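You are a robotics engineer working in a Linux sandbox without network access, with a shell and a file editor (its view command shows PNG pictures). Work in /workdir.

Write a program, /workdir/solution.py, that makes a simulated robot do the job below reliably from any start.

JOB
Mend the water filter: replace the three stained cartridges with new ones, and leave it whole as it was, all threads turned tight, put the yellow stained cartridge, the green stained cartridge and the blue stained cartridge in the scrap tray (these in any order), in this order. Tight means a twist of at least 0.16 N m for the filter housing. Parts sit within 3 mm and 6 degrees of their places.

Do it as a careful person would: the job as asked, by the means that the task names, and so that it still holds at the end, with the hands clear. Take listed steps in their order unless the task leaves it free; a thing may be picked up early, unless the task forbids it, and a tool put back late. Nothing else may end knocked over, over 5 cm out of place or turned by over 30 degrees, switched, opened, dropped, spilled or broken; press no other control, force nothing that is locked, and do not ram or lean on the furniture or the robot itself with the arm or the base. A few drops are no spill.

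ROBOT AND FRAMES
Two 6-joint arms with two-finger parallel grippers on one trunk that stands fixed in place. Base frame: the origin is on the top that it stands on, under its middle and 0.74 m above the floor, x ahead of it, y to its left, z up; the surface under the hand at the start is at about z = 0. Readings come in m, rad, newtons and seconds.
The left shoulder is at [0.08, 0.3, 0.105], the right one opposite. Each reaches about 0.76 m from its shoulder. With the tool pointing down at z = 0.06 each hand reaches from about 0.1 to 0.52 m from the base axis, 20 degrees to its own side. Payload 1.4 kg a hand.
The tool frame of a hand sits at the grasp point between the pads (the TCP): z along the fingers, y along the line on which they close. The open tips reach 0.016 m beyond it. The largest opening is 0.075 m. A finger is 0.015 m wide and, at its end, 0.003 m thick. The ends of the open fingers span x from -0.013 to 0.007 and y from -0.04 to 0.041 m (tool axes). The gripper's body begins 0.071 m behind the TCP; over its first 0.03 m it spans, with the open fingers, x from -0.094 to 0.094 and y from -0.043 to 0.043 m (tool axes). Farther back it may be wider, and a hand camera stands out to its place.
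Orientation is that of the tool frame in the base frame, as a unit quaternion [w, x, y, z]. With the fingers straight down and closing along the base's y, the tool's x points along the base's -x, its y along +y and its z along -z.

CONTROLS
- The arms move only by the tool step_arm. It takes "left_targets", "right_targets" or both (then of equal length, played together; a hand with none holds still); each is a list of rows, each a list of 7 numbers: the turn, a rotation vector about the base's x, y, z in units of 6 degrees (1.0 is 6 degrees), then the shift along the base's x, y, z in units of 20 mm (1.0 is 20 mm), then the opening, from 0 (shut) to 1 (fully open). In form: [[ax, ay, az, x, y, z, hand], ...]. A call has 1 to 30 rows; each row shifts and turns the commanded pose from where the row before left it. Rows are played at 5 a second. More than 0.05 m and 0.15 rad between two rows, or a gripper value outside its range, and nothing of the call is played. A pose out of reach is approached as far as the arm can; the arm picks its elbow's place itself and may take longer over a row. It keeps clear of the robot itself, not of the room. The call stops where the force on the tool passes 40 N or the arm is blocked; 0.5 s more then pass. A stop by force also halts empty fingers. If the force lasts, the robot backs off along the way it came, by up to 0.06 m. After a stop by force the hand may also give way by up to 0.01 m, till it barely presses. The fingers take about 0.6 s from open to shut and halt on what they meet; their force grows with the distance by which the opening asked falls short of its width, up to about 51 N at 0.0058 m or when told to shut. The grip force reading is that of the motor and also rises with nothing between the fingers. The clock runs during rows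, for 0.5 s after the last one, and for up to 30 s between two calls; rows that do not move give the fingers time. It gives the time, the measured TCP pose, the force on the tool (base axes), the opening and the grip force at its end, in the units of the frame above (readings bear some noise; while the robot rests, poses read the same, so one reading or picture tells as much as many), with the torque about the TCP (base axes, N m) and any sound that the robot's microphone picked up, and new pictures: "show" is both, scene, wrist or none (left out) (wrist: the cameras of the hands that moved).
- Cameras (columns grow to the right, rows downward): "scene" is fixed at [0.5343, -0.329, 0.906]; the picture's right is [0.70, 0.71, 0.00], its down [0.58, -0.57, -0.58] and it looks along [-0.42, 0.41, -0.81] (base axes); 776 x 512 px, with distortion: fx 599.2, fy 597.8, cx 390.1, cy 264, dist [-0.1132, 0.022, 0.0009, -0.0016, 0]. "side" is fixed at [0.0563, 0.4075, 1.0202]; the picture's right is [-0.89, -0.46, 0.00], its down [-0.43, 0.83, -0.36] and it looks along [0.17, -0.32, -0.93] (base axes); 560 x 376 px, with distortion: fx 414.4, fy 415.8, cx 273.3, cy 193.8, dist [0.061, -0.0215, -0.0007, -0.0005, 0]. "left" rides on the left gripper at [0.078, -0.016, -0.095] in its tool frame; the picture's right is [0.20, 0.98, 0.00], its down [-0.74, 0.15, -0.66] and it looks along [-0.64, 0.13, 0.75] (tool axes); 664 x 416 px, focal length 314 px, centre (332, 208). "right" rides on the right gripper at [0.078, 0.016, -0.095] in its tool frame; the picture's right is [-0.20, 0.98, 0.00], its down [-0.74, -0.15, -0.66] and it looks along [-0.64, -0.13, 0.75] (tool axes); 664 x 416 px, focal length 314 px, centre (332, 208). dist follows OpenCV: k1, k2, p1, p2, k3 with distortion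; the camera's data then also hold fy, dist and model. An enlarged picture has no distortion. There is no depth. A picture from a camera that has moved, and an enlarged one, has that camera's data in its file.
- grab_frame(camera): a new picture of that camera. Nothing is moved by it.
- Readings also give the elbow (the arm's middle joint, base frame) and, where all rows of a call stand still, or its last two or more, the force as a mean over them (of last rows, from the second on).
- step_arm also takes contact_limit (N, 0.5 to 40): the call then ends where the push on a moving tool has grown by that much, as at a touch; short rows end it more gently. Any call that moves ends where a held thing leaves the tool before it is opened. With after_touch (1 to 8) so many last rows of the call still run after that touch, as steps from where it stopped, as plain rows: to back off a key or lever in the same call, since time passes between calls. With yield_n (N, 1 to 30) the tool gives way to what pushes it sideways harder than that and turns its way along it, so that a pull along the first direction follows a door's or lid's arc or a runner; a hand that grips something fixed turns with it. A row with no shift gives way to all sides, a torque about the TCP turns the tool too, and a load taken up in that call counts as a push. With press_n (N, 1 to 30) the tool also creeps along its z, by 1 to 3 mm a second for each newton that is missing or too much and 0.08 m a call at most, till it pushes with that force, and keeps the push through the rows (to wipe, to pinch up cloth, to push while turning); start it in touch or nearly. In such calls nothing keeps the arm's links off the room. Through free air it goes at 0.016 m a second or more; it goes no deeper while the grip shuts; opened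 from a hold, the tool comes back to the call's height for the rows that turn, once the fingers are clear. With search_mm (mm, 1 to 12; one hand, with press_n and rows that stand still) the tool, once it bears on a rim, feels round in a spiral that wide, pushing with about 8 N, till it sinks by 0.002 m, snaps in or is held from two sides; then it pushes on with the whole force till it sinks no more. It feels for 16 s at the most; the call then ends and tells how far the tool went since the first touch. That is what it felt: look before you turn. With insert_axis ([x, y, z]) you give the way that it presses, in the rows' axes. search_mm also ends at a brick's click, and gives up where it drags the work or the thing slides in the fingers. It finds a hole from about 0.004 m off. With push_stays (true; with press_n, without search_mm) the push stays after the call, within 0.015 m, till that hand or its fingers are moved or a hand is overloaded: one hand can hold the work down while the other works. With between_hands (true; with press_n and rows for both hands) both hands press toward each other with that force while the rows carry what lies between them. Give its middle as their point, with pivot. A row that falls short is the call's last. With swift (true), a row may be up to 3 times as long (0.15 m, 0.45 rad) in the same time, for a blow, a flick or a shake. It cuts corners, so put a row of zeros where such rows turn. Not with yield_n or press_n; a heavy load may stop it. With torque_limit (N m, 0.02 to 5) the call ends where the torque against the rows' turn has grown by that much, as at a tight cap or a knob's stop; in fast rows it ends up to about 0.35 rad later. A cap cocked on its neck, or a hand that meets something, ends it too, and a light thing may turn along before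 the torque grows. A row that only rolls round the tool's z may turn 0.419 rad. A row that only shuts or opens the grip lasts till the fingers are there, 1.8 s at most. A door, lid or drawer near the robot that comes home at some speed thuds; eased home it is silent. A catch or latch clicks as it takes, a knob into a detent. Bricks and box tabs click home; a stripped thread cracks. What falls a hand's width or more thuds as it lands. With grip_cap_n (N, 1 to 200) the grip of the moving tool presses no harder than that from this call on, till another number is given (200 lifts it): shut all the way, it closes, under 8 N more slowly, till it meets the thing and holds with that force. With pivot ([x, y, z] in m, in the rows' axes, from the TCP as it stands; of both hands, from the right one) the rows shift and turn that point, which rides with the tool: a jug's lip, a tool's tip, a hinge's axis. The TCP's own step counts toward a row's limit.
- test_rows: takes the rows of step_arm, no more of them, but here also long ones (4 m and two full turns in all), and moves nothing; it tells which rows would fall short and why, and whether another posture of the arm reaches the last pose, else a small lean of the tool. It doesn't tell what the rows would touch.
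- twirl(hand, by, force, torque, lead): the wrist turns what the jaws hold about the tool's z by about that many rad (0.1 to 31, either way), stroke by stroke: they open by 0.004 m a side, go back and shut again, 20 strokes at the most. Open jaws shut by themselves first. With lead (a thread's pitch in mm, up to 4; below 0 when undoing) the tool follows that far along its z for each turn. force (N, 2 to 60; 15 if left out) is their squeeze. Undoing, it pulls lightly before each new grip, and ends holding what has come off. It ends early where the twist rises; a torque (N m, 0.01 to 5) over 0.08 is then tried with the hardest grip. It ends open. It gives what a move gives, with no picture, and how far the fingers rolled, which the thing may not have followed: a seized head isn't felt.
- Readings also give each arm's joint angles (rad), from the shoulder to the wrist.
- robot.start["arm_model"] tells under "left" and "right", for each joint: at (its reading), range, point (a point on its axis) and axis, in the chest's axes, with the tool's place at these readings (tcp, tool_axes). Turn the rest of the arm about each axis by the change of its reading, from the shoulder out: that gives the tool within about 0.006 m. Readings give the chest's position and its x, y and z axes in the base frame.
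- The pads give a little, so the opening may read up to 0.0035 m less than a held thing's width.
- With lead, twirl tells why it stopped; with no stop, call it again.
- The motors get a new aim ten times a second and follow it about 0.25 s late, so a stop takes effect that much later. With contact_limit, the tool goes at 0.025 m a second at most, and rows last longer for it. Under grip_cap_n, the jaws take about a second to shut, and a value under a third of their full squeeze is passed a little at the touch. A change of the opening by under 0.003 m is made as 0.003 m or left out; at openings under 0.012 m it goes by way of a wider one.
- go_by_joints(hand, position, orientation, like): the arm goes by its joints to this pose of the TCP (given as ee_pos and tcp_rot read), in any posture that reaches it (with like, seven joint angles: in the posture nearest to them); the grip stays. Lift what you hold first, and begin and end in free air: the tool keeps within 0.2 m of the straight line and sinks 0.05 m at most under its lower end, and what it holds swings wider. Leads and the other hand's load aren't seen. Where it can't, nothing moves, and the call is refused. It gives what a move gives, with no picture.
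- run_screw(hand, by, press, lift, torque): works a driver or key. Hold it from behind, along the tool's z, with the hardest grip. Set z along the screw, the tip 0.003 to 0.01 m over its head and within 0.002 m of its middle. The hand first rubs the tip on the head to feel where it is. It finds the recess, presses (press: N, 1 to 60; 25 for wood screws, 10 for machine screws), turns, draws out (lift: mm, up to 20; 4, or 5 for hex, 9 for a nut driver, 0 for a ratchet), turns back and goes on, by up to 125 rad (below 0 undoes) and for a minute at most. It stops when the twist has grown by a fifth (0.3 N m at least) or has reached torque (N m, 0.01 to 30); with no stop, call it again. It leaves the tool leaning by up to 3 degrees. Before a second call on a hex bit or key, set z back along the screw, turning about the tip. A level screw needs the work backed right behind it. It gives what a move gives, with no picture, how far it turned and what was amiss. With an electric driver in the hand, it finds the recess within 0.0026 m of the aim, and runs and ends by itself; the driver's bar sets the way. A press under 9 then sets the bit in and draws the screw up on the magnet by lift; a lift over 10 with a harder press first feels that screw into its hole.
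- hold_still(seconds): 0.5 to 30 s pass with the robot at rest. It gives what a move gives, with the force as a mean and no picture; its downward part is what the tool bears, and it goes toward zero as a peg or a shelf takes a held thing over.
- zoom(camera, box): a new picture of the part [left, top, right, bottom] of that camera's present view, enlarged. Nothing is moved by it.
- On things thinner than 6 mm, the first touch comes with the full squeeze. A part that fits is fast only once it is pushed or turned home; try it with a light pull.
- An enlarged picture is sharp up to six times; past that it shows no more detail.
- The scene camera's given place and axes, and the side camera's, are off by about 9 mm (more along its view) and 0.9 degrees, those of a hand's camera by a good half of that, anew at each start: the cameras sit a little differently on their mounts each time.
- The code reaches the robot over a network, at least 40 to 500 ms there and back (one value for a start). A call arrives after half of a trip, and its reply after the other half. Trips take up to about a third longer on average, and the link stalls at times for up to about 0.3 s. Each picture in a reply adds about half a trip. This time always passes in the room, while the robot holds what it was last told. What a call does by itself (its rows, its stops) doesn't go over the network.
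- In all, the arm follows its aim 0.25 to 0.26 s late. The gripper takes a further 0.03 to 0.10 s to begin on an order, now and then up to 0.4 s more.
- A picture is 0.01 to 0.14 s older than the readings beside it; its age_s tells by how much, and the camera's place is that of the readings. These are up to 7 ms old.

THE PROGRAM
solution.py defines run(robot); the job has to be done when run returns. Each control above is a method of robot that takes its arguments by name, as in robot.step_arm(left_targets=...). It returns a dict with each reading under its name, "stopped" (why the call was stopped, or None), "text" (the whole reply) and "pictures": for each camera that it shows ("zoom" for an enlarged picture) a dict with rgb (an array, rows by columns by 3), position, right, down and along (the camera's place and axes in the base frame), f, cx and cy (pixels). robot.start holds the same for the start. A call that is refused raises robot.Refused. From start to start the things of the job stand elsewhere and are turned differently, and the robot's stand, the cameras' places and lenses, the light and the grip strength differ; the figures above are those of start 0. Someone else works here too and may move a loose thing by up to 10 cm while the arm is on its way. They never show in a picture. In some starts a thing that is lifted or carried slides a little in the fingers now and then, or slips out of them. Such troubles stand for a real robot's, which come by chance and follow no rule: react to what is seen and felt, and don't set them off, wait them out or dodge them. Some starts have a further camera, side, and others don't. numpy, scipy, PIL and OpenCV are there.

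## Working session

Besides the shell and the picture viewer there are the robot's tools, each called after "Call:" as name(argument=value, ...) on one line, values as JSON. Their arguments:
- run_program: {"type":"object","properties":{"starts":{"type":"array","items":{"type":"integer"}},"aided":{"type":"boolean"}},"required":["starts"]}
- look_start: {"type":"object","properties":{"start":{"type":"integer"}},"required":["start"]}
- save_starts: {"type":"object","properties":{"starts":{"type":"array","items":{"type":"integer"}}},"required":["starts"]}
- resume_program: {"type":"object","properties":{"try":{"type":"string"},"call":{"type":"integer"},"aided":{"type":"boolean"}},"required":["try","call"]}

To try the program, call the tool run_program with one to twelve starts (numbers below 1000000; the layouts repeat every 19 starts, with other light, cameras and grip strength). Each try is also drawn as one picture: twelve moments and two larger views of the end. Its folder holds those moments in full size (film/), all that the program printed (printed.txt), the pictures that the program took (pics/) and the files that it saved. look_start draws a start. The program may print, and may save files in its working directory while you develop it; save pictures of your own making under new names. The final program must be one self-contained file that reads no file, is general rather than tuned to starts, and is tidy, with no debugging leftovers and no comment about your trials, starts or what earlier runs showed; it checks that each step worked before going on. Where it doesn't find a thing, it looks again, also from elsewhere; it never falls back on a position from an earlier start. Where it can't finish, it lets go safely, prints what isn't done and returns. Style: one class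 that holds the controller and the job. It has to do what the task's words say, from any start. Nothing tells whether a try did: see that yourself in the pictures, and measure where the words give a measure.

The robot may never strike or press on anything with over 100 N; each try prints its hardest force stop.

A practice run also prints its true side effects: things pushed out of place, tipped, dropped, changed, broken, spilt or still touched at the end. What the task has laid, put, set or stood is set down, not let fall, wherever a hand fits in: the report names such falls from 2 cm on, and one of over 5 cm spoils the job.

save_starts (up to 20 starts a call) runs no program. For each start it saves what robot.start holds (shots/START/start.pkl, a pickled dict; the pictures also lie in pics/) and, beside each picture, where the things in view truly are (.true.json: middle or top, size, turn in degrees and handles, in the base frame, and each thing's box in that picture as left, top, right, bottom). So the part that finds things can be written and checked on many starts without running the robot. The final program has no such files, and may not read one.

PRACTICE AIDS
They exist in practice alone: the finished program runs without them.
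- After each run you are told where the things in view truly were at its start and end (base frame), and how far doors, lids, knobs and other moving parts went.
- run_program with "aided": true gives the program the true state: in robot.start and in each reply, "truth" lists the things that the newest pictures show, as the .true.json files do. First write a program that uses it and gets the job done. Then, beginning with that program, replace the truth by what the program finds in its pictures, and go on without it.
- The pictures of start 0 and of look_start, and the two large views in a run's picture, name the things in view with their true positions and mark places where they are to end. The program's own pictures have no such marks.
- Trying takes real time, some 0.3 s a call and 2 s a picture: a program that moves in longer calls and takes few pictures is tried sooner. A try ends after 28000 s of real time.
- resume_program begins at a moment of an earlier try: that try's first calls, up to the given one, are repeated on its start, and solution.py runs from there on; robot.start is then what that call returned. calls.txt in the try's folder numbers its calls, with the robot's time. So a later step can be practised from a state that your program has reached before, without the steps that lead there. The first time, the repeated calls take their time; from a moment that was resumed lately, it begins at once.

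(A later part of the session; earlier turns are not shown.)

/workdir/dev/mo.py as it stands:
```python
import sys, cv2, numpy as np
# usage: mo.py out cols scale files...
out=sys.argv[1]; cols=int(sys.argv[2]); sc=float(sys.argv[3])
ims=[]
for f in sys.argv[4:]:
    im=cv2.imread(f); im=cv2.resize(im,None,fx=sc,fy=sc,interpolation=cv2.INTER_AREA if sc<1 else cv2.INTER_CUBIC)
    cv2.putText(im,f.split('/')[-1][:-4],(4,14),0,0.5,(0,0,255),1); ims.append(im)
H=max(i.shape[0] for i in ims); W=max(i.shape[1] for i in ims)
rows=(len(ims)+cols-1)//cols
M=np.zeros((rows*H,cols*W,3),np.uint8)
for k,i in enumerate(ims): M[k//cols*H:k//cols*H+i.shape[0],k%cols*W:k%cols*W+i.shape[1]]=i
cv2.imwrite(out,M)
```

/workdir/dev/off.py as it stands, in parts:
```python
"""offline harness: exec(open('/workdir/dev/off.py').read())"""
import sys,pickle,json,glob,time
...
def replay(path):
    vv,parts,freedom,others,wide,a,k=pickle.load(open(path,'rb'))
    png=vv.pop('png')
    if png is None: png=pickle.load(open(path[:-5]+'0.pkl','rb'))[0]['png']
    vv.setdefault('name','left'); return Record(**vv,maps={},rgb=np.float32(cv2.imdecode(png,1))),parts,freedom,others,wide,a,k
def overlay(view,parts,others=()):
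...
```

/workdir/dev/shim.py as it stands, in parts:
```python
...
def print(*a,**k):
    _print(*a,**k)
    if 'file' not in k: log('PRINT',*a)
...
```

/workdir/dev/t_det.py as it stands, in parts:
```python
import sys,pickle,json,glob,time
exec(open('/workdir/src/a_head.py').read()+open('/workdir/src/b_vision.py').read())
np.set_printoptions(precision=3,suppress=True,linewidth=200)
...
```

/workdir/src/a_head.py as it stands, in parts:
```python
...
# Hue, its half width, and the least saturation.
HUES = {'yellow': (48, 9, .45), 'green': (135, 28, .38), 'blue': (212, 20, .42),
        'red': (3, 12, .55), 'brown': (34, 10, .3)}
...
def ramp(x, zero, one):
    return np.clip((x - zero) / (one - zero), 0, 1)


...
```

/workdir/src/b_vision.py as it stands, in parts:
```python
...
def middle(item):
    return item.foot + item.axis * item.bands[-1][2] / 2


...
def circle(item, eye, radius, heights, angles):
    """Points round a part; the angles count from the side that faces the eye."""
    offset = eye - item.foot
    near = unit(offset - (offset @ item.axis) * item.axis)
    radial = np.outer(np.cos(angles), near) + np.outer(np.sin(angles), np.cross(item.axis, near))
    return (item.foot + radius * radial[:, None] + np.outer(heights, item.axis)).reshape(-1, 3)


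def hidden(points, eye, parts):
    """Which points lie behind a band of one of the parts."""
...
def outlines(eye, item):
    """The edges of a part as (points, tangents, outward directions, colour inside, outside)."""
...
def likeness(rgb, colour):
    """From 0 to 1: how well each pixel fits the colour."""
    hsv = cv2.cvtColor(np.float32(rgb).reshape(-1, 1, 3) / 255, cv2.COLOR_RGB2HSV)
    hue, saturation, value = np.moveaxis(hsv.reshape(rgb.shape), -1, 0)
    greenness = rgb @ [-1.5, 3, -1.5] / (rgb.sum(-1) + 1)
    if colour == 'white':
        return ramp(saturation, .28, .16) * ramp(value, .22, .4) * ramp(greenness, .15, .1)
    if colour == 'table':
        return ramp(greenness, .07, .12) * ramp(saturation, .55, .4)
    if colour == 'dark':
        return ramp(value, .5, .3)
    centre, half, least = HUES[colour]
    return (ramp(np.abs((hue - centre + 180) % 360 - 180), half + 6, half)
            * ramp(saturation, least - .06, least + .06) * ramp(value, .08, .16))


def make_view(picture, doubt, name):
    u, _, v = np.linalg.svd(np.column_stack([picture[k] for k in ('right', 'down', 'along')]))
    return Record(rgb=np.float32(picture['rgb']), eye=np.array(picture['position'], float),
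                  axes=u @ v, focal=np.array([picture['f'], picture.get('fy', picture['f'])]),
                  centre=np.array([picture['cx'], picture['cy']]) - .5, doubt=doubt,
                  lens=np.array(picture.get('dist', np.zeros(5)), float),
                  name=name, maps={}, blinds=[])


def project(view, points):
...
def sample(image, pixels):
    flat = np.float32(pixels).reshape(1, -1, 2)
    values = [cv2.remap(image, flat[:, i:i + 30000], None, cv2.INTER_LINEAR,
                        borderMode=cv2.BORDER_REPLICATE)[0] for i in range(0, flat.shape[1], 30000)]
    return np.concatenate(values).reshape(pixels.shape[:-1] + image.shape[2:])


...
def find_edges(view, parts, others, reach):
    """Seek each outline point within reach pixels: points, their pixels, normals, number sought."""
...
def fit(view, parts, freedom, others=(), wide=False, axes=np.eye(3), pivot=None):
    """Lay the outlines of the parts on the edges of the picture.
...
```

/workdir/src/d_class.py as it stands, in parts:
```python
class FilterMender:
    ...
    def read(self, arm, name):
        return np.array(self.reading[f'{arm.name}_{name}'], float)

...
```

View /workdir/runs/020_start0/film.png

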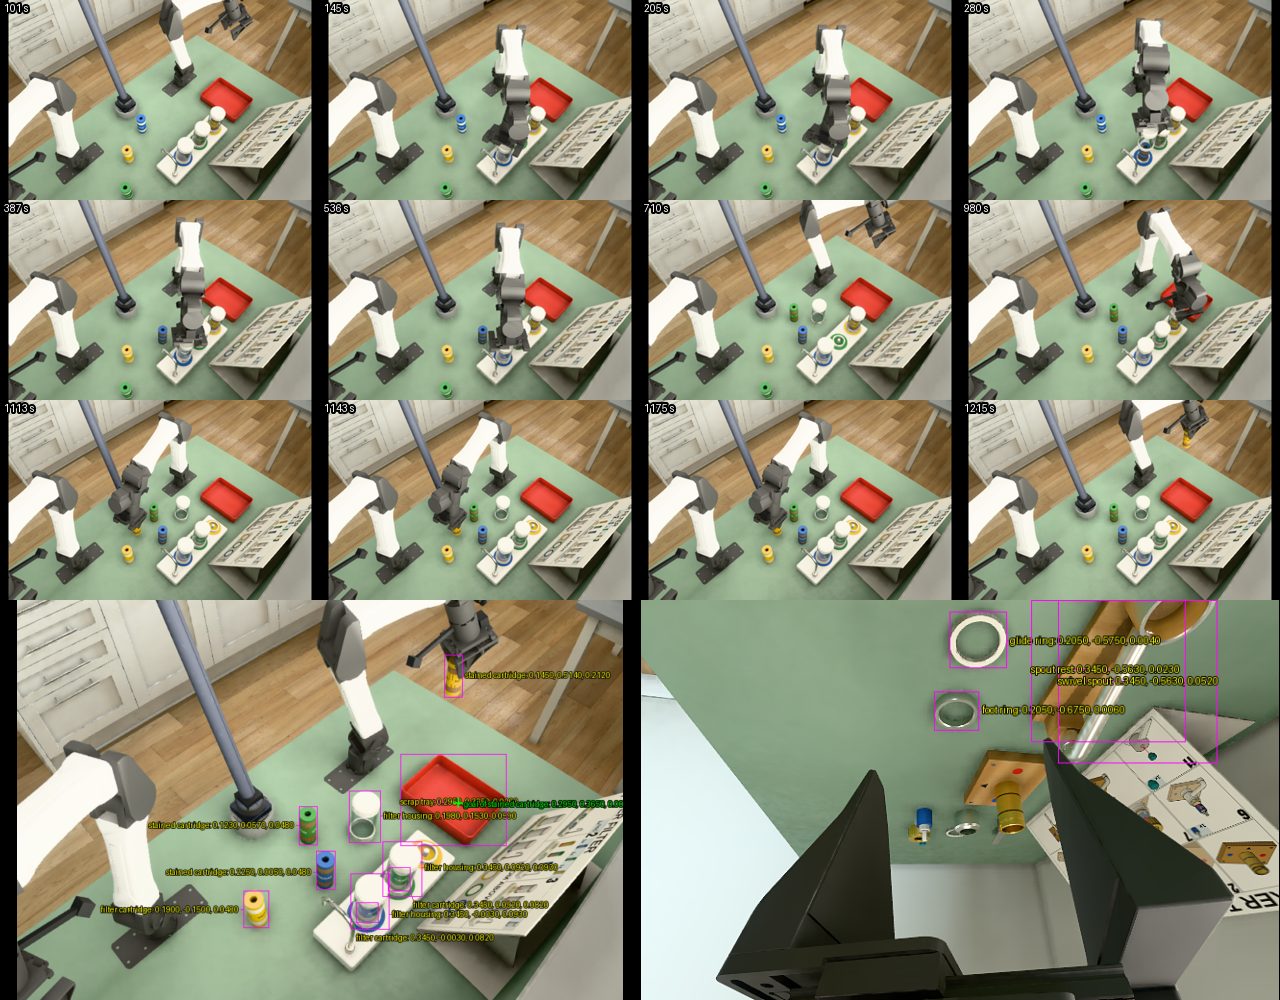

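```bash
cd /workdir; awk '$1<=215' runs/020_start0/log.txt | grep -v "fit n" | cut -c1-190 | head -150
```

```text
 130 ---- t=265 real=280 cpu=1
 130 > park the housing of the blue station station
 132  = plan (0.73,left,0.52,part[175. 100.   0.])
 132  > pick left the housing of the blue station 0.52
 132   > inspect left the housing of the blue station .
 133    travel l [263.9  90.2 152.6] az -37 tilt 3 e=[-1.2  0.7  0.5] clr 26
 134     = filter True [346.8  89.8  34. ] 89.7
 134    = the housing of the blue station station seated True foot [346.   -4.9  40.2] tilt 0.2 off [-0.2  0.3  6.2] TRUE [345.  -3.  99.] tilt 0 yaw 96.0 d=[ 1.1 -1.8  0.2]
 135   travel l [346.2  -4.7 200.3] az -42 tilt 30 e=[ 1.2  1.5 -3.1] clr 30
 136   = check [ 0.3 -0.5  0. ]  TRUE [345.  -3.  99.] tilt 0 yaw 96.0 d=[ 1.4 -2.3  0.2]
 137   line l [346.5  -5.2 145.2] e=[-0.7 -0.2 -3.1] er=[ 0.4  0.4 -0.2] F=[ 3.2 -4.6  1.7] M=[11.  0.  8.] gap=75.0 gf=0
 138   = grip F=[ 2.4 -3.4  0.7] M=[8. 3. 8.] gap=56.9 gf=26
 139   line l [346.2  -4.7 245.9] e=[-1.2  3.2 -3. ] er=[0.5 0.3 0.2] F=[-5.3  3.8 -6.6] M=[-4. -7. -4.] gap=56.9 gf=25
 139  > set_down left part[175. 100.   0.] table
 140   travel l [175.1  99.9 162.7] az -60 tilt 30 e=[-3.1  2.2  2.9] clr 58
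 141   = load True grip [-0.4  0.3 -1. ] tilt 30.1 0.1 TRUE [171. 104. 120.] tilt 1 yaw 78.0 d=[ 1.4 -1.8  0.7]
 142   line l [174.9  99.7 116. ] e=[-1.6 -0.6  3.1] er=[-0.6 -0.2 -0.6] F=[-0.4 -1.5  1.7] M=[10.  0.  8.] gap=56.9 gf=25
 143   line l [174.9  99.7 100. ] e=[ 1.7 -4.3  5.7] er=[-0.5 -0.2 -0.1] F=[-1.1  0.3  8.5] M=[ 10.  13. -13.] gap=56.9 gf=25
 143   > release left rec table
 145    line l [174.9  99.7 164. ] e=[ 1.5 -0.7 -0.8] er=[0.5 0.3 0.1] F=[-2.6  1.4 -3.5] M=[-6. -8.  8.] gap=74.9 gf=0
 145    > inspect left the housing of the blue station .
 146     travel l [150.2 126.7 159.3] az -51 tilt 10 e=[ 1.5 -0.3  0.4] clr 32
 147      = the housing of the blue station table seated False foot [177.   96.5   1.6] tilt 0.5 TRUE [174. 100.  59.] tilt 0 yaw 78.0 d=[ 2.8 -2.9  1.6]
 147     = the housing of the blue station table seated False foot [177.   96.5   1.6] tilt 0.5 TRUE [174. 100.  59.] tilt 0 yaw 78.0 d=[ 2.8 -2.9  1.6]
 147 ---- t=294 real=322 cpu=4
 147 > park the blue stained cartridge tray
 149  = plan (0.87,left,0.35,part[225.   0.   0.])
 149  > pick left the blue stained cartridge 0.35
 149   > inspect left the blue stained cartridge .
 150    travel l [273.5  37.2 188.5] az -16 tilt 15 e=[0.6 0.5 2.7] clr 33
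 151     = filter True [347.8  89.5  34. ] 89.5
 151    = the blue stained cartridge station seated True foot [347.3  -5.7  33.6] tilt 0.3 off [ 0.3 -0.1 -0.4] TRUE [345.  -3.  82.] tilt 0 yaw -90.0 d=[ 2.  -2.6 -0.9]
 152   travel l [346.9  -5.5 161.7] az -56 tilt 20 e=[ 1.4 -0.4  0.9] clr 26
 153   = check [-1.8  0.4  0. ]  TRUE [345.  -3.  82.] tilt 0 yaw -90.0 d=[ 0.3 -2.1 -0.9]
 154   line l [345.1  -5.  106.6] e=[ 0.7 -0.3 -3.2] er=[0.2 0.2 0. ] F=[ 4.2 -4.7  1.5] M=[ 8. -1.  6.] gap=74.9 gf=0
 155   = grip F=[ 4.3 -5.3  2.3] M=[10.  7.  4.] gap=35.6 gf=34
 156   line l [346.9  -5.5 166.6] e=[-0.6  0.8 -0.8] er=[-0.   0.  -0.3] F=[-4.6  5.  -3.3] M=[-13.   3.   4.] gap=35.6 gf=34
 156  > set_down left part[225.   0.   0.] table
 157   travel l [225.5  -0.3 128.6] az -30 tilt 20 e=[ 0.4  2.4 -4.9] clr 56
 158   = load True grip [-0.6  0.2 -2.9] tilt 19.6 0.0 TRUE [226.   4. 101.] tilt 1 yaw -62.0 d=[-0.6 -1.4  0.1]
 159   line l [225.2  -0.4  82. ] e=[-0.2  1.4 -2.3] er=[0.5 0.1 0.2] F=[-0.3 -0.2  1.8] M=[ 0. 11.  3.] gap=35.6 gf=34
 160   line l [225.2  -0.4  66. ] e=[-1.   0.9  5.6] er=[ 0.5  0.1 -0.2] F=[-0.5 -0.9  8.7] M=[ 7. -2.  6.] gap=35.6 gf=34
 160   > release left rec table
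 162    line l [225.2  -0.4 130. ] e=[-0.5 -1.6  3.1] er=[-0.3 -0.1 -0.6] F=[-0.2  0.7 -3.3] M=[-8. -7.  6.] gap=74.6 gf=0
 162    > inspect left the blue stained cartridge .
 163     travel l [197.5  29.6 156.8] az -42 tilt 16 e=[ 1.5 -2.4  3. ] clr 40
 164      = the blue stained cartridge table seated False foot [226.2   1.7   1.6] tilt 0.4 TRUE [225.   5.  48.] tilt 0 yaw -63.0 d=[ 1.3 -3.7  1.1]
 164     = the blue stained cartridge table seated False foot [226.2   1.7   1.6] tilt 0.4 TRUE [225.   5.  48.] tilt 0 yaw -63.0 d=[ 1.3 -3.7  1.1]
 164 ---- t=320 real=357 cpu=6
 164 > transfer the new blue cartridge station
 164  = plan (0.86,left,0.35,part[347.   -5.5  34. ])
 164  > pick left the new blue cartridge 0.35
 164   > inspect left the new blue cartridge .
 165    travel l [115.7  29.8 142.1] az -66 tilt 11 e=[-1.8 -0.2  0.6] clr 26
 166     = the new blue cartridge table seated False foot [126.1 -24.1   0.1] tilt 0.0 TRUE [126. -20.  48.] tilt 0 yaw 104.0 d=[ 0.2 -4.1 -0.4]
 166    = the new blue cartridge table seated False foot [126.1 -24.1   0.1] tilt 0.0 TRUE [126. -20.  48.] tilt 0 yaw 104.0 d=[ 0.2 -4.1 -0.4]
 167   travel l [126.2 -24.1 128.1] az -153 tilt 20 e=[-0.2 -0.1  0.5] clr 26
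 168   = check [-2.1 -0.5  0. ]  TRUE [126. -20.  48.] tilt 0 yaw 104.0 d=[-2.  -4.6 -0.4]
 170   line l [124.1 -24.6  73.1] e=[-0.6  1.4 -0.4] er=[-0.1 -0.  -0.2] F=[-0.8 -1.   2.4] M=[13. -5.  8.] gap=74.6 gf=0
 171   = grip F=[-0.1 -0.1  5.3] M=[ 5. -7.  2.] gap=36.1 gf=40
 172   line l [126.2 -24.1 133.1] e=[-0.  -0.5 -1.6] er=[-0.2  0.2 -0.2] F=[-0.5  0.2 -3.1] M=[-1. -7.  0.] gap=36.1 gf=40
 172  > insert left
 173   travel l [279.6 144.1 178.9] az -14 tilt 14 e=[ 0.4  1.2 -0.3] clr 23
 174   = load True grip [ 0.5  0.  -4.8] tilt 18.6 -0.5 TRUE [275. 149. 156.] tilt 6 yaw -116.0 d=[ 1.2 -2.3  1.8]
 174   = filter True [347.2  89.   34. ] 89.5
 175   travel l [347.3  -7.7 162.6] az -60 tilt 19 e=[ 0.3  1.8 -1.5] clr 30
 178    line l [347.3  -7.8 127.6] e=[ 0.1 -0.  -0.2] er=[ 0.1  0.1 -0.3] F=[ 4.5 -5.3  1.4] M=[12.  2.  7.] gap=36.1 gf=40
 179    = load True grip [-0.   0.1 -3.9] tilt 19.0 -0.4 TRUE [346.  -4. 107.] tilt 1 yaw -161.0 d=[ 0.9 -2.6 -1.4]
 179    = filter False [347.2  89.   34. ] 89.5
 179   = lined up [ 0.2 -0.3 24.1]
 180   line l [346.9  -7.2 112.3] e=[-1.1 -0.8  1.8] er=[-0.4  0.1  0.2] F=[ 4.9 -4.3  1.4] M=[13.  4. -7.] gap=36.1 gf=40
 181   line l [346.9  -7.2  99.3] e=[-0.8 -0.3  3.5] er=[-0.3 -0.   0.1] F=[ 0.4 -1.9  6.1] M=[ 0. 10.  3.] gap=36.1 gf=40
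 181   > release left rec station
 183    line l [346.9  -7.2 163.3] e=[-0.1  0.   2.3] er=[-0.5 -0.6 -0. ] F=[-3.3  6.  -3.9] M=[  0. -12.   5.] gap=75.0 gf=0
 183    > inspect left the new blue cartridge .
 184     travel l [261.2 120.1 180.6] az -43 tilt 10 e=[-3.5  1.4  4.8] clr 35
 185      = filter True [348.6  88.3  34. ] 89.4
 185     = the new blue cartridge station seated True foot [347.2  -6.5  33.8] tilt 0.3 off [-0.4  0.1 -0.2] TRUE [345.  -3.  82.] tilt 0 yaw -160.0 d=[ 2.2 -3.3 -0.7]
 185 ---- t=364 real=421 cpu=10
 185 > transfer the housing of the blue station station
 185  = plan (0.75,left,0.52,part[347.6  -6.7  40.3])
 185  > pick left the housing of the blue station 0.52
 185   > inspect left the housing of the blue station .
 186    travel l [142.3 140.9 159.3] az -60 tilt 8 e=[ 1.  -0.6  3.2] clr 36
 187     = the housing of the blue station table seated False foot [176.3  96.8   1.5] tilt 0.5 TRUE [174. 100.  59.] tilt 0 yaw 78.0 d=[ 2.2 -2.7  1.5]
 187    = the housing of the blue station table seated False foot [176.3  96.8   1.5] tilt 0.5 TRUE [174. 100.  59.] tilt 0 yaw 78.0 d=[ 2.2 -2.7  1.5]
 188   travel l [176.1  97.7 161.5] az -60 tilt 30 e=[-2.2  0.4  4.6] clr 30
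 189   = check [ 0.  -0.1  0. ]  TRUE [174. 100.  59.] tilt 0 yaw 78.0 d=[ 2.2 -2.8  1.5]
 190   line l [176.1  97.6 106.5] e=[-0.9 -0.6 -0.2] er=[-0.   0.1  0.3] F=[ 0.7 -2.8  1.9] M=[13.  3.  8.] gap=75.0 gf=0
 191   = grip F=[ 0.3 -2.4  2.3] M=[11.  2. 11.] gap=56.9 gf=26
 192   line l [176.1  97.7 166.5] e=[-0.9  1.5 -0.4] er=[ 0.7  0.3 -0.2] F=[-0.4  2.4 -4. ] M=[-13.   2.  -4.] gap=56.9 gf=25
 192  > insert left
 193   travel l [265.2  92.8 154.7] az -34 tilt 19 e=[-0.1  1.3 -0.6] clr 26
 194   = load True grip [1.1 0.3 0.5] tilt 30.7 0.1 TRUE [254. 102. 109.] tilt 12 yaw 103.0 d=[ 2.3 -1.9 -0.6]
 194   = filter True [347.6  89.2  34. ] 89.6
 195   travel l [347.2  -6.5 247. ] az -45 tilt 31 e=[ 1.8  2.2 -1.4] clr 12
 199    line l [347.2  -6.6 157. ] e=[-0.9  0.5 -0.5] er=[ 0.  -0.  -0.2] F=[ 3.5 -4.6  2.1] M=[11.  9. 12.] gap=56.9 gf=25
 200    = load True grip [1.5 0.3 0. ] tilt 30.9 0.1 TRUE [346.  -3. 112.] tilt 1 yaw 92.0 d=[-0.4 -1.9 -2.3]
 200    = filter False [347.6  89.2  34. ] 89.6
 203    line l [347.6  -7.  156.8] e=[-0.2  0.2 -1.7] er=[ 0.3  0.  -0.3] F=[ 3.3 -4.1  2.1] M=[10.  0.  6.] gap=56.9 gf=25
 204    = load True grip [ 1.6  0.3 -0.1] tilt 31.0 0.1 TRUE [346.  -3. 109.] tilt 1 yaw 92.0 d=[ 0.5 -2.7 -0.7]
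 204    = filter False [347.6  89.2  34. ] 89.6
 204   = lined up [-0.5  0.5  9. ]
 205   line l [347.7  -7.1 140.7] e=[ 0.1 -0.4  4.7] er=[-0.4 -0.3 -0.4] F=[ 3.4 -3.9  3.9] M=[23. 12. -5.] gap=56.9 gf=25
 205   > release left rec station
 207    line l [347.7  -7.1 206. ] e=[ 1.5 -0.5  4.6] er=[-0.9 -0.7  0.1] F=[-4.1  4.  -3.6] M=[-8. -3. -5.] gap=74.9 gf=0
 207    > inspect left the housing of the blue station .
 208     travel l [244.2 112.3 144.6] az -45 tilt 5 e=[-1.6  1.1 -1.9] clr 44
 209      = filter True [347.4  89.   34. ] 89.4
 209     = the housing of the blue station station seated True foot [346.2  -5.8  40.3] tilt 0.1 off [-0.2  0.2  6.3] TRUE [345.  -3.  99.] tilt 0 yaw 91.0 d=[ 1.1 -2.8  0.3]
 209 ---- t=409 real=499 cpu=13
 209 > tighten the housing of the blue station
 209  > inspect left the housing of the blue station .
 210   travel l [269.6  37.3 171.9] az -23 tilt 23 e=[ 1.7 -1.1 -2. ] clr 24
 211    = filter True [347.   89.1  34. ] 89.5
 211   = the housing of the blue station station seated True foot [346.1  -5.8  40.2] tilt 0.1 off [-0.1  0.1  6.2] TRUE [345.  -3.  99.] tilt 0 yaw 91.0 d=[ 1.2 -2.8  0.2]
 212  travel l [346.1  -5.8 190.2] az -45 tilt 25 e=[-0.1 -0.8  3.5] clr 20
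 213  = check [ 0.1 -0.5  0. ]  TRUE [345.  -3.  99.] tilt 0 yaw 91.0 d=[ 1.3 -3.3  0.2]
 214  line l [346.2  -6.3 145.2] e=[ 0.2 -2.1  1.6] er=[-0.7 -0.3 -0.3] F=[ 4.  -4.9  2.8] M=[10.  4. 10.] gap=74.9 gf=0
 215  line l [346.2  -6.3 145.2] e=[-0.1 -2.2  3.5] er=[-0.5 -0.4 -0.3] F=[-2.6  4.2 -3.2] M=[-10.  -2.  -8.] gap=74.9 gf=0
```

```bash
cd /workdir && awk '$1>=250 && $1<=285' runs/020_start0/log.txt | grep -v "fit n" | cut -c1-170 | head -60; grep -n -- "----" runs/020_start0/log.txt | tr '\n' ' ' | cut -c1-1500; echo; grep -n -A28 "park the yellow stained" runs/020_start0/log.txt | grep -v "fit n" | cut -c1-180 | head -36
```

```text
 251  line l [346.2  -6.3 139.6] e=[ 1.5 -0.8  0.4] er=[-0.1 -0.  -0. ] F=[-2.1  3.9 -2.7] M=[ -6.  -2. -10.] gap=74.8 gf=0
 252  = grip F=[-3.   4.3  0.1] M=[-19.  10. -12.] gap=57.0 gf=29
 253    !! step_arm stopped in row 10 (left hand): the torque grew by the amount asked; the commanded pose is now the measured one ['stopped in row 10 (left hand): the to
 254   line l [346.2  -6.3 137.6] e=[ 0.4 -2.1  2. ] er=[-0.5  0.2 37.4] F=[-0.4 -0.1  0. ] M=[  7. -10.  -4.] gap=57.0 gf=29
 258  = stroke True F=[-5.5  2.9 -0.3] M=[-10. -12.  73.] gap=56.9 gf=29
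 260  line l [346.2  -6.3 139.6] e=[ 2.5 -1.6  2.4] er=[-0.2 -0.4 -0.1] F=[ 4.7 -3.6  2. ] M=[ 0.  7. -8.] gap=74.9 gf=0
 261  line l [346.2  -6.3 179.6] e=[ 1.  -1.8  1.3] er=[-0.2 -0.1  0.4] F=[-3.3  5.  -4.1] M=[-11.  -1.  -7.] gap=74.9 gf=0
 261  > inspect left the housing of the blue station .
 262   travel l [253.8  46.  178.4] az -28 tilt 17 e=[-1.  -1.6  2.3] clr 37
 263    = filter True [346.2  88.1  34. ] 89.3
 263   = the housing of the blue station station seated True foot [345.2  -6.8  34.1] tilt 0.1 off [0.2 0.1 0.1] TRUE [345.  -3.  93.] tilt 0 yaw 91.0 d=[ 0.3 -3.8  0.1]
 263 ---- t=541 real=703 cpu=15
 263 > unscrew the housing of the green station
 263  > inspect left the housing of the green station .
 264   travel l [304.1  95.2 198.7] az -34 tilt 17 e=[ 0.1 -0.8  0.6] clr 33
 265    = filter True [347.5  89.9  34. ] 89.7
 265   = the housing of the green station station seated True foot [347.6  89.9  33.9] tilt 0.0 off [ 0.1  0.  -0.1] TRUE [345.  92.  93.] tilt 0 yaw -90.0 d=[ 2.6 -2.1 -
 266  travel l [347.6  89.9 184. ] az -30 tilt 20 e=[ 1.4 -0.6 -0.4] clr 19
 267  = check [-1.5 -0.3  0. ]  TRUE [345.  92.  93.] tilt 0 yaw -90.0 d=[ 1.1 -2.4 -0.1]
 268  line l [346.1  89.6 138.9] e=[1.1 1.3 2.2] er=[ 0.  -0.2  0.3] F=[ 4.4 -2.1  1.2] M=[ 1. 14. -8.] gap=74.9 gf=0
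 269  line l [346.1  89.6 138.9] e=[-0.6  0.2  1.2] er=[-0.   0.3  0.1] F=[-4.9  2.3 -3.6] M=[ 4. -7.  5.] gap=74.9 gf=0
 270  = grip F=[-4.9  0.6  0. ] M=[  9. -19.  12.] gap=57.1 gf=29
 271  line l [346.1  89.6 139.9] e=[-1.5 -1.4  1.1] er=[ 0.   0.2 -1. ] F=[-2.6  3.1  0.5] M=[ 28.  27. -10.] gap=57.0 gf=29
 273  line l [346.1  89.6 140.1] e=[-1.2 -1.2  0.2] er=[-0.2 -0.1  0. ] F=[-5.7  2.2 -3.8] M=[ 5. -6.  8.] gap=75.0 gf=0
 274  = grip F=[-6.3  1.9  0.2] M=[  2. -36.   8.] gap=57.1 gf=29
 275  line l [346.1  89.6 141.1] e=[ 0.1 -0.4  1.1] er=[ 0.3  0.3 -0.8] F=[-2.4  2.9  0.5] M=[ 34.  37. -12.] gap=57.0 gf=30
 277  line l [346.1  89.6 141.2] e=[-0.7  0.3  1. ] er=[-0.3 -0.1  0.1] F=[-5.6  1.2 -3.2] M=[-1. -9.  4.] gap=75.0 gf=0
 278  = grip F=[-4.7  1.1 -0.8] M=[  1. -34.  11.] gap=56.9 gf=30
 279  line l [346.1  89.6 142.2] e=[-1.2 -1.3  0.8] er=[ 0.2  0.3 -0.7] F=[-2.6  3.   0.8] M=[ 25.  29. -11.] gap=56.9 gf=28
 281  line l [346.1  89.6 142.3] e=[ 0.8 -0.5  0.9] er=[-0.   0.   0.2] F=[-3.7  1.7 -2.6] M=[  2. -10.   7.] gap=74.8 gf=0
 282  = grip F=[-4.1  1.3 -0.6] M=[ -5. -40.   8.] gap=57.0 gf=29
 283  line l [346.1  89.6 143.3] e=[-0.3 -1.   0.4] er=[-0.2  0.6 -0.4] F=[-2.7  3.7  0.1] M=[ -3.  16. -11.] gap=57.0 gf=29
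 285  line l [346.1  89.6 143.4] e=[ 0.6  0.4 -1. ] er=[-0.2  0.1  0.2] F=[-4.7  1.6 -3.5] M=[-2. -9.  4.] gap=75.0 gf=0
1: 130 ---- t=265 real=280 cpu=1 30: 147 ---- t=294 real=322 cpu=4 59: 164 ---- t=320 real=357 cpu=6 98: 185 ---- t=364 real=421 cpu=10 142: 209 ---- t=409 real=499 cpu=13 203: 263 ---- t=541 real=703 cpu=15 238: 298 ---- t=646 real=843 cpu=17 267: 315 ---- t=671 real=879 cpu=19 302: 335 ---- t=703 real=917 cpu=23 346: 360 ---- t=755 real=981 cpu=27 389: 383 ---- t=804 real=1036 cpu=30 434: 427 ---- t=922 real=1196 cpu=32 469: 462 ---- t=1027 real=1349 cpu=33 498: 479 ---- t=1051 real=1392 cpu=35 529: 497 ---- t=1082 real=1447 cpu=38 542: 506 ---- t=1092 real=1463 cpu=39 555: 515 ---- t=1102 real=1478 cpu=39 568: 524 ---- t=1112 real=1501 cpu=39 581: 533 ---- t=1123 real=1523 cpu=40 594: 542 ---- t=1133 real=1544 cpu=40 607: 551 ---- t=1143 real=1566 cpu=40 620: 560 ---- t=1154 real=1588 cpu=41 633: 569 ---- t=1164 real=1611 cpu=41 646: 578 ---- t=1175 real=1635 cpu=42 659: 587 ---- t=1185 real=1658 cpu=42 672: 596 ---- t=1195 real=1682 cpu=42 685: 605 ---- t=1206 real=1703 cpu=43 

499: 479 > park the yellow stained cartridge tray
500- 481  = plan (0.93,left,0.35,part[125. -50.   0.])
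501- 481  > pick left the yellow stained cartridge 0.35
502- 481   > inspect left the yellow stained cartridge .
503- 482    travel l [257.3 171.1 179.2] az -50 tilt 21 e=[ 1.5 -0.2  0.4] clr 45
505- 483     = filter True [345.9  89.8  34. ] 89.9
508- 484    travel l [295.2 191.8 172.3] az -78 tilt 9 e=[-0.8 -1.  -0.7] clr 27
510- 485     = filter True [347.   89.2  34. ] 89.7
512- 485    = the yellow stained cartridge station seated True foot [347.  184.6  33.8] tilt 0.0 off [-0.4  0.4 -0.2] TRUE [345. 187.  82.] tilt 0 yaw -90.0 d=[ 2.  -2.3 -0.7]
513- 486   travel l [347.  184.7 161.8] az -43 tilt 20 e=[ 1.1 -1.6  1.5] clr 26
515- 487   = check [-0.5  0.1  0. ]  TRUE [345. 187.  82.] tilt 0 yaw -90.0 d=[ 1.6 -2.2 -0.7]
516- 488   line l [346.6 184.8 106.8] e=[ 0.8  0.8 -1.7] er=[-0.1 -0.2  0.1] F=[ 0.6 -2.1  2.2] M=[9. 5. 6.] gap=75.0 gf=0
517- 489   = grip F=[-1.1 -1.2  4.4] M=[12.  2.  4.] gap=36.3 gf=40
518- 490   line l [347.  184.7 166.8] e=[-2.   0.9  0.2] er=[-0.2  0.4  0.2] F=[-3.8  2.2 -4. ] M=[-10.  -7.  -7.] gap=36.3 gf=40
519- 490  > set_down left part[125. -50.   0.] table
520- 491   travel l [125.1 -50.3 131.4] az -75 tilt 20 e=[1.5 0.8 0.9] clr 46
522- 492   = load True grip [ 0.4  0.2 -0.9] tilt 19.6 0.3 TRUE [127. -46. 104.] tilt 1 yaw -120.0 d=[-0.5 -3.2  3.4]
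523- 493   line l [124.9 -50.7  84.3] e=[1.8 2.  1.2] er=[ 0.3 -0.   0.5] F=[ 0.2 -0.4  1.3] M=[4. 9. 7.] gap=36.3 gf=40
524- 494   line l [124.9 -50.7  68.3] e=[0.9 3.1 7. ] er=[0.5 0.  0.4] F=[0.6 0.8 9.6] M=[11. 12.  5.] gap=36.3 gf=39
525- 495   line l [124.9 -50.7  64.3] e=[ 1.4  1.7 11.3] er=[ 0.1 -0.2  0.2] F=[ 0.9 -0.2 12.8] M=[11. 16.  1.] gap=36.3 gf=40
526- 496   line l [124.9 -50.7  59.3] e=[ 1.   1.7 15.5] er=[-0.1 -0.2  0.1] F=[ 0.7  0.5 13.4] M=[17.  3.  6.] gap=36.3 gf=40
527- 496 PRINT Setback: the yellow stained cartridge does not come down.
--
530: 497 > park the yellow stained cartridge tray
531- 499  = plan (0.98,left,None,part[125. -50.   0.])
532- 499  > set_down left part[125. -50.   0.] table
533- 500   travel l [124.9 -50.6 132.3] az -75 tilt 20 e=[ 1.  -0.8 -4.2] clr 45
535- 501   = load True grip [ 0.5  0.3 -0.9] tilt 19.5 0.3 TRUE [126. -48. 102.] tilt 2 yaw -122.0 d=[-0.1 -2.5  1.3]
536- 502   line l [124.9 -50.8  84.3] e=[-0.2  1.2 -0.3] er=[0.4 0.1 0.1] F=[ 0.3 -0.5  1.6] M=[ 8. -6.  6.] gap=36.3 gf=40
537- 503   line l [124.9 -50.8  68.3] e=[-0.8  0.1  7.3] er=[ 0.3  0.  -0.2] F=[-0.1 -0.8 10.3] M=[14. -2.  7.] gap=36.3 gf=40
538- 504   line l [124.9 -50.8  64.3] e=[-0.7 -0.  11.4] er=[ 0.1 -0.1 -0.3] F=[-0.4  0.6 12.9] M=[12.  0.  7.] gap=36.3 gf=40
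539- 505   line l [124.9 -50.8  59.3] e=[-0.6 -0.1 15.7] er=[-0.3 -0.2 -0.4] F=[ 0.1  0.9 14.9] M=[14.  1.  3.] gap=36.3 gf=39
540- 505 PRINT Setback: the yellow stained cartridge does not come down.
541- 505 > free_hands
542- 506 ---- t=1092 real=1463 cpu=39
543: 506 > park the yellow stained cartridge tray
```

```bash
cd /workdir && grep -E "^ ?(179|200|483|136|153|168|189) .*fit" runs/020_start0/log.txt | cut -c1-150; cd runs/020_start0/fits; ls | grep -E "0(179|200|483|136|189|168)_.*jpg" | tr '\n' ' '; python /workdir/dev/mo.py /tmp/m.png 3 0.75 0179_1.jpg 0200_1.jpg 0483_1.jpg 0136_0.jpg 0168_0.jpg 0189_0.jpg
```

```text
 136    fit n1 w0 edges 49 share 0.89 score 1.00 d=[ 0.3 -0.5  0. ] cam [-0.   0.   1.2] [-0.1 -0.1  0. ]
 153    fit n1 w0 edges 49 share 0.51 score 0.80 d=[-1.8  0.4  0. ] cam [ 0.1 -0.   0.4] [ 0. -0.  0.]
 168    fit n1 w0 edges 65 share 0.55 score 0.97 d=[-2.1 -0.5  0. ] cam [ 0.2  0.  -0.7] [ 0.1 -0.1  0. ]
 179     fit n1 w0 edges 78 share 0.73 score 0.75 d=[ 0.1 -0.3 -0.7] cam [-0. -0.  0.] [-0. -0. -0.]
 179     fit n5 w0 edges 44 share 0.90 score 1.00 d=[-1.6  0.5  0. ] cam [ 0.1 -0.   0.7] [ 0. -0. -0.]
 179     fit n5 w1 edges 37 share 0.70 score 1.00 d=[-1.  -0.7  0. ] cam [0.  0.  0.7] [-0.1 -0.   0. ]
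 189    fit n1 w0 edges 45 share 0.92 score 0.88 d=[ 0.  -0.1  0. ] cam [-0.   0.   0.3] [-0. -0.  0.]
 200     fit n1 w0 edges 47 share 0.66 score 1.00 d=[-0.4  0.7  0.2] cam [-0. -0. -0.] [-0.  0. -0.]
 200     fit n5 w0 edges 18 share 0.78 score 0.91 d=[-5.2  0.1  0. ] cam [ 0.2 -0.   0.6] [ 0. -0. -0.]
 200     fit n5 w1 edges 15 share 0.68 score 1.00 d=[-7.3 -0.6  0. ] cam [ 0.  0. -0.] [-0.  0. -0.]
 483      fit n5 w0 edges 281 share 0.92 score 0.99 d=[-1.   0.3  0. ] cam [ 0.1 -0.   0.5] [ 0.  -0.1 -0. ]
 483     fit n1 w0 edges 45 share 0.43 score 0.67 d=[-0.8  0.3 -6.7] cam [ 0.  -0.   0.1] [-0. -0. -0.]
 483     fit n1 w1 edges 45 share 0.44 score 0.67 d=[-0.8  0.3 -6.8] cam [ 0.  -0.   0.1] [-0. -0.  0.]
0136_0.jpg 0168_0.jpg 0179_0.jpg 0179_1.jpg 0179_2.jpg 0189_0.jpg 0200_0.jpg 0200_1.jpg 0200_2.jpg 0483_0.jpg 0483_1.jpg 0483_2.jpg 
```

View /tmp/m.png

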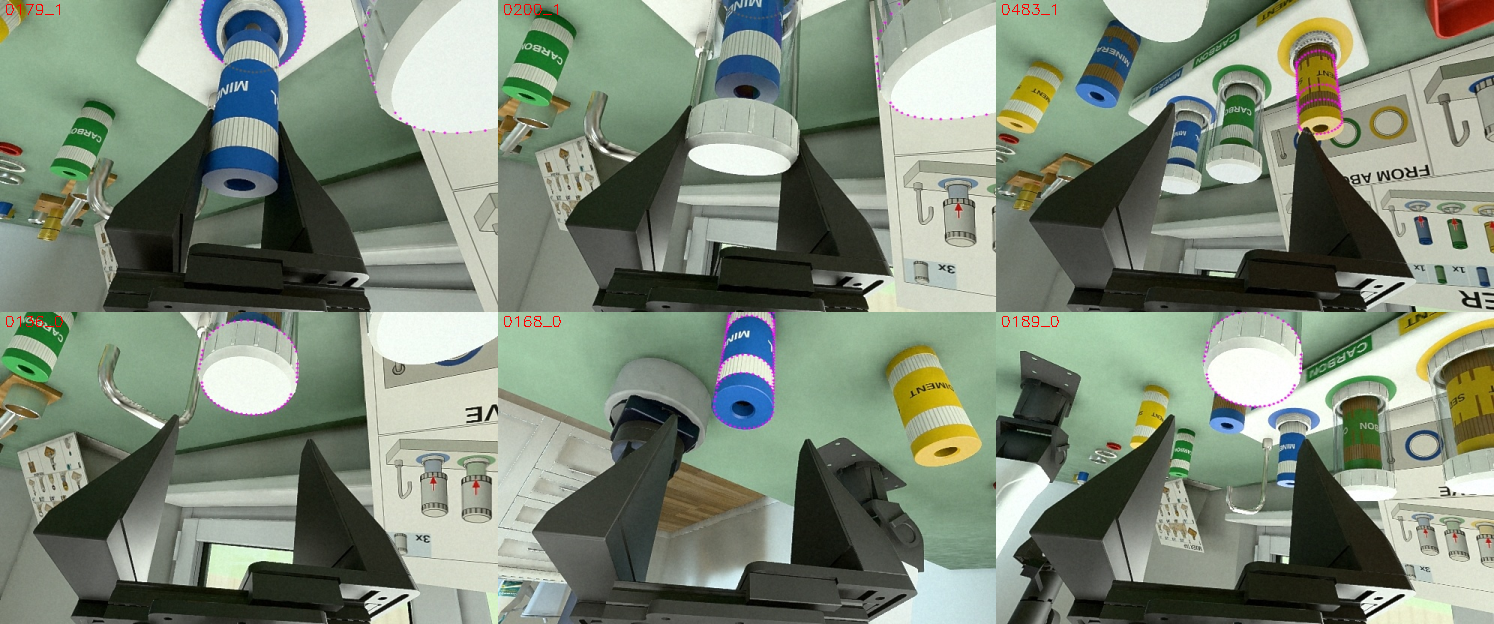

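```bash
cd /workdir && cat > /tmp/t1.py <<'E'
exec(open('/workdir/dev/off.py').read())
rows=[]
for f,box in (('0483_1',(370,30,500,200)),('0485_1',None),('0492_0',None)):
    v,parts,fr,oth,w,a,k=replay(f'/workdir/runs/020_start0/fits/{f}.pkl')
    c=project(v,middle(parts[0])).astype(int); x0,y0=max(c[0]-70,0),max(min(c[1]-100,216),0)
    ims=[overlay(v,parts,oth),cv2.cvtColor(np.uint8(v.rgb),cv2.COLOR_RGB2BGR)]+[cv2.cvtColor(np.uint8(255*likeness(v.rgb,k)),cv2.COLOR_GRAY2BGR) for k in('yellow','brown')]
    rows.append(np.hstack([cv2.resize(i[y0:y0+200,x0:x0+140],None,fx=2,fy=2,interpolation=cv2.INTER_NEAREST) for i in ims]))
    for h in (.005,.019,.035,.06,.076,.09):
        px=project(v,circle(parts[0],v.eye,.018,[h],np.linspace(-1,1,21))); col=sample(v.rgb,px)
        hsv=cv2.cvtColor(np.float32(col).reshape(-1,1,3)/255,cv2.COLOR_RGB2HSV)[:,0]; print(f,h,np.percentile(hsv,[20,50,80],axis=0).T.round(2).tolist())
cv2.imwrite('/tmp/m.png',np.vstack(rows))
E
python /tmp/t1.py
```

```text
0483_1 0.005 [[67.6, 76.84, 84.23], [0.06, 0.07, 0.08], [0.65, 0.74, 0.81]]
0483_1 0.019 [[36.96, 40.25, 42.6], [0.63, 0.66, 0.68], [0.3, 0.34, 0.35]]
0483_1 0.035 [[48.52, 49.69, 50.23], [0.93, 0.95, 0.97], [0.51, 0.55, 0.58]]
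0483_1 0.06 [[48.61, 49.11, 51.13], [0.94, 0.96, 0.97], [0.53, 0.56, 0.58]]
0483_1 0.076 [[37.79, 39.77, 43.52], [0.63, 0.65, 0.72], [0.32, 0.33, 0.38]]
0483_1 0.09 [[48.3, 50.18, 51.54], [0.93, 0.95, 0.97], [0.55, 0.57, 0.61]]
0485_1 0.005 [[48.4, 51.38, 52.9], [0.17, 0.37, 0.8], [0.21, 0.3, 0.5]]
0485_1 0.019 [[37.15, 39.0, 41.13], [0.61, 0.66, 0.7], [0.31, 0.34, 0.38]]
0485_1 0.035 [[47.24, 49.11, 49.78], [0.88, 0.95, 0.96], [0.56, 0.6, 0.64]]
0485_1 0.06 [[48.01, 48.51, 50.32], [0.91, 0.94, 0.97], [0.58, 0.6, 0.65]]
0485_1 0.076 [[36.56, 38.59, 42.8], [0.58, 0.63, 0.68], [0.35, 0.39, 0.42]]
0485_1 0.09 [[47.77, 48.54, 50.42], [0.9, 0.95, 0.96], [0.57, 0.62, 0.67]]
0492_0 0.005 [[51.26, 51.47, 52.27], [0.87, 0.92, 0.93], [0.61, 0.66, 0.74]]
0492_0 0.019 [[39.86, 41.74, 42.78], [0.51, 0.57, 0.63], [0.37, 0.41, 0.49]]
0492_0 0.035 [[49.45, 51.0, 51.68], [0.92, 0.95, 0.96], [0.6, 0.63, 0.72]]
0492_0 0.06 [[49.78, 50.95, 51.45], [0.95, 0.96, 0.97], [0.6, 0.65, 0.75]]
0492_0 0.076 [[38.7, 39.95, 42.47], [0.53, 0.57, 0.73], [0.33, 0.39, 0.45]]
0492_0 0.09 [[50.71, 51.18, 52.0], [0.93, 0.95, 0.98], [0.52, 0.62, 0.67]]
```

View /tmp/m.png

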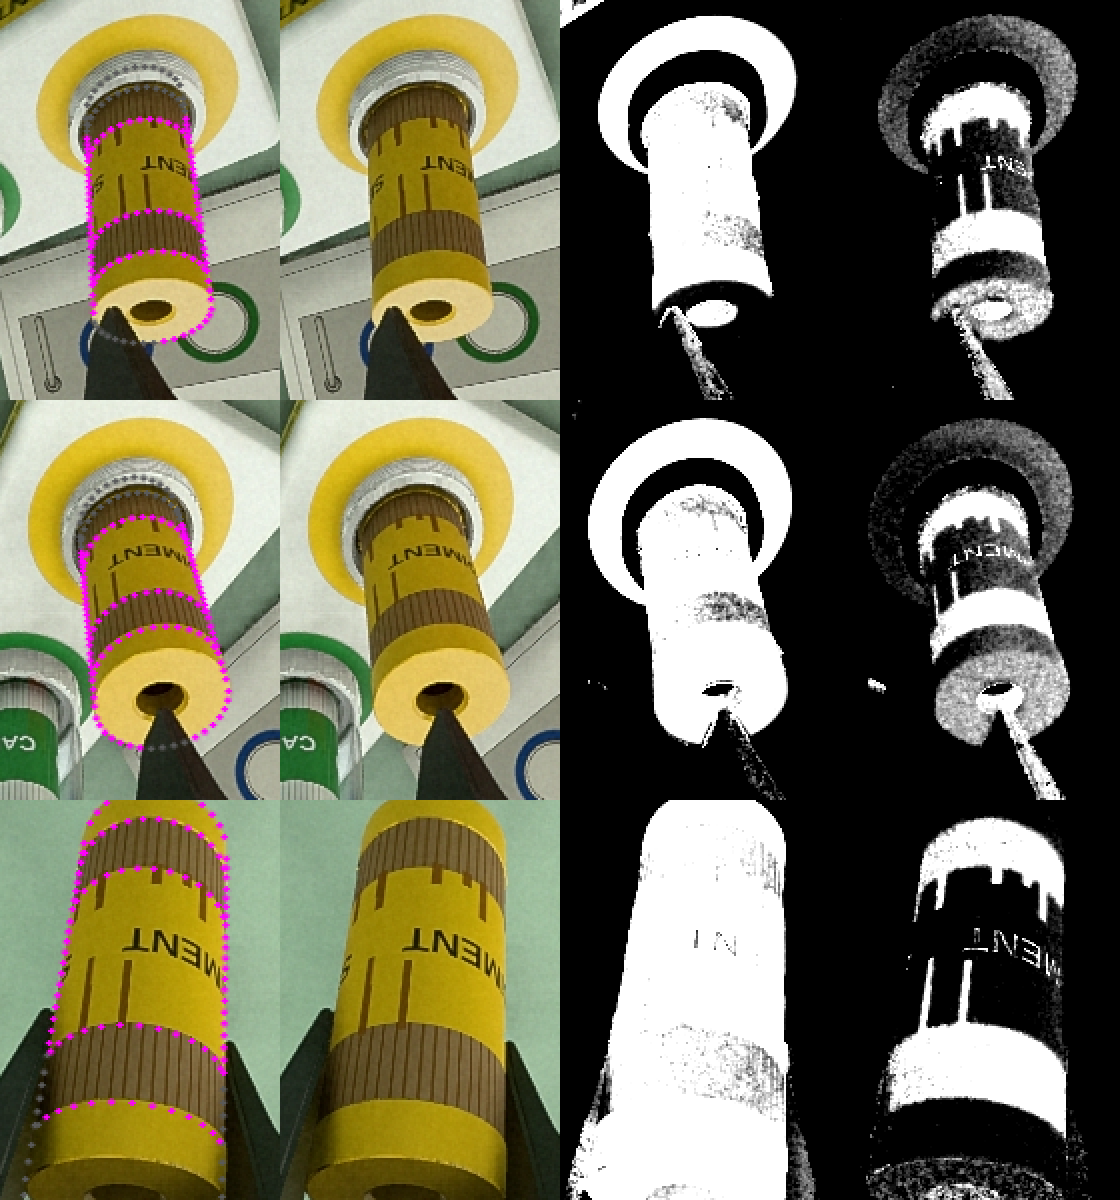

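```bash
cd /workdir && cat >> dev/off.py <<'E'
def edge_overlay(r,others=()):
    v=r.view; im=cv2.resize(cv2.cvtColor(np.uint8(v.rgb),cv2.COLOR_RGB2BGR),None,fx=2,fy=2,interpolation=cv2.INTER_CUBIC)
    pts,px,nm,s=find_edges(v,r.parts,others,2); good={tuple(p) for p,a,n in zip(pts,px,nm) if abs((project(v,p)-a)@n)<1}; weak={tuple(p) for p in pts}
    for it in r.parts:
        for e in outlines(v.eye,it):
            hid=hidden(e[0],v.eye,[*r.parts,*others,*v.blinds])
            for P,p,h in zip(e[0],project(v,e[0]),hid):
                if abs(p).max()<3000 and not h: cv2.circle(im,(int((p[0]*2+.5)*8),int((p[1]*2+.5)*8)),12,(0,255,0) if tuple(P) in good else (255,255,0) if tuple(P) in weak else (0,0,255),-1,cv2.LINE_AA,3)
    return im
def refit(path):
    v,parts,fr,oth,w,a,k=replay(path); return fit(v,parts,fr,oth,w,*a,**k),oth
def crop(r,oth,W=300,H=400):
    im=edge_overlay(r,oth); c=(2*project(r.view,np.mean([middle(p) for p in r.parts],0))).astype(int)
    x=int(np.clip(c[0]-W//2,0,im.shape[1]-W)); y=int(np.clip(c[1]-H//2,0,im.shape[0]-H)); return im[y:y+H,x:x+W].copy()
def sheet(paths,out='/tmp/m.png',cols=5,W=300,H=400):
    ims=[]
    for p in paths:
        r,oth=refit(p); im=crop(r,oth,W,H); cv2.putText(im,f"{p.split('/')[-3][:3]} {p.split('/')[-1][:-4]} e{r.edges} {r.share:.2f} s{r.score:.2f}",(2,14),0,.5,(255,0,255),2); ims.append(im)
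    ims+=[0*ims[0]]*(-len(ims)%cols); cv2.imwrite(out,np.vstack([np.hstack(ims[i:i+cols]) for i in range(0,len(ims),cols)]))
E
python - <<'E'
p='/workdir/src/b_vision.py'; s=open(p).read()
a=s[s.index("    centre, half, least = HUES[colour]"):s.index("def make_view")]
b='''    centre, half, least = HUES[colour]
    vivid = np.maximum(ramp(saturation, least - .06, least + .06),
                       ramp(saturation, .25, .35) * ramp(value, .6, .75))
    if colour == 'brown':
        vivid = ramp(saturation, .22, .32) * ramp(saturation, .92, .8) * ramp(value, .85, .7)
    return (ramp(np.abs((hue - centre + 180) % 360 - 180), half + 6, half) * vivid
            * ramp(value, .08, .16))


'''
s=s.replace(a,b); open(p,'w').write(s)
p='/workdir/src/a_head.py'; s=open(p).read()
s=s.replace("'yellow': (48, 9, .45)","'yellow': (49, 9, .75)"); open(p,'w').write(s)
E
cat > /tmp/t1.py <<'E'
exec(open('/workdir/dev/off.py').read())
L=[]
for f in sorted(glob.glob('/workdir/runs/020_start0/fits/*.pkl')):
    v,parts,fr,oth,w,a,k=replay(f)
    if len(parts)==1 and parts[0].bands[0][3]!='white' and int(f.split('/')[-1][:4])<500: L.append(f)
print(len(L)); sheet(L[::max(len(L)//15,1)][:13]+L[-3:-1])
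E
python /tmp/t1.py
```

```text
26
```

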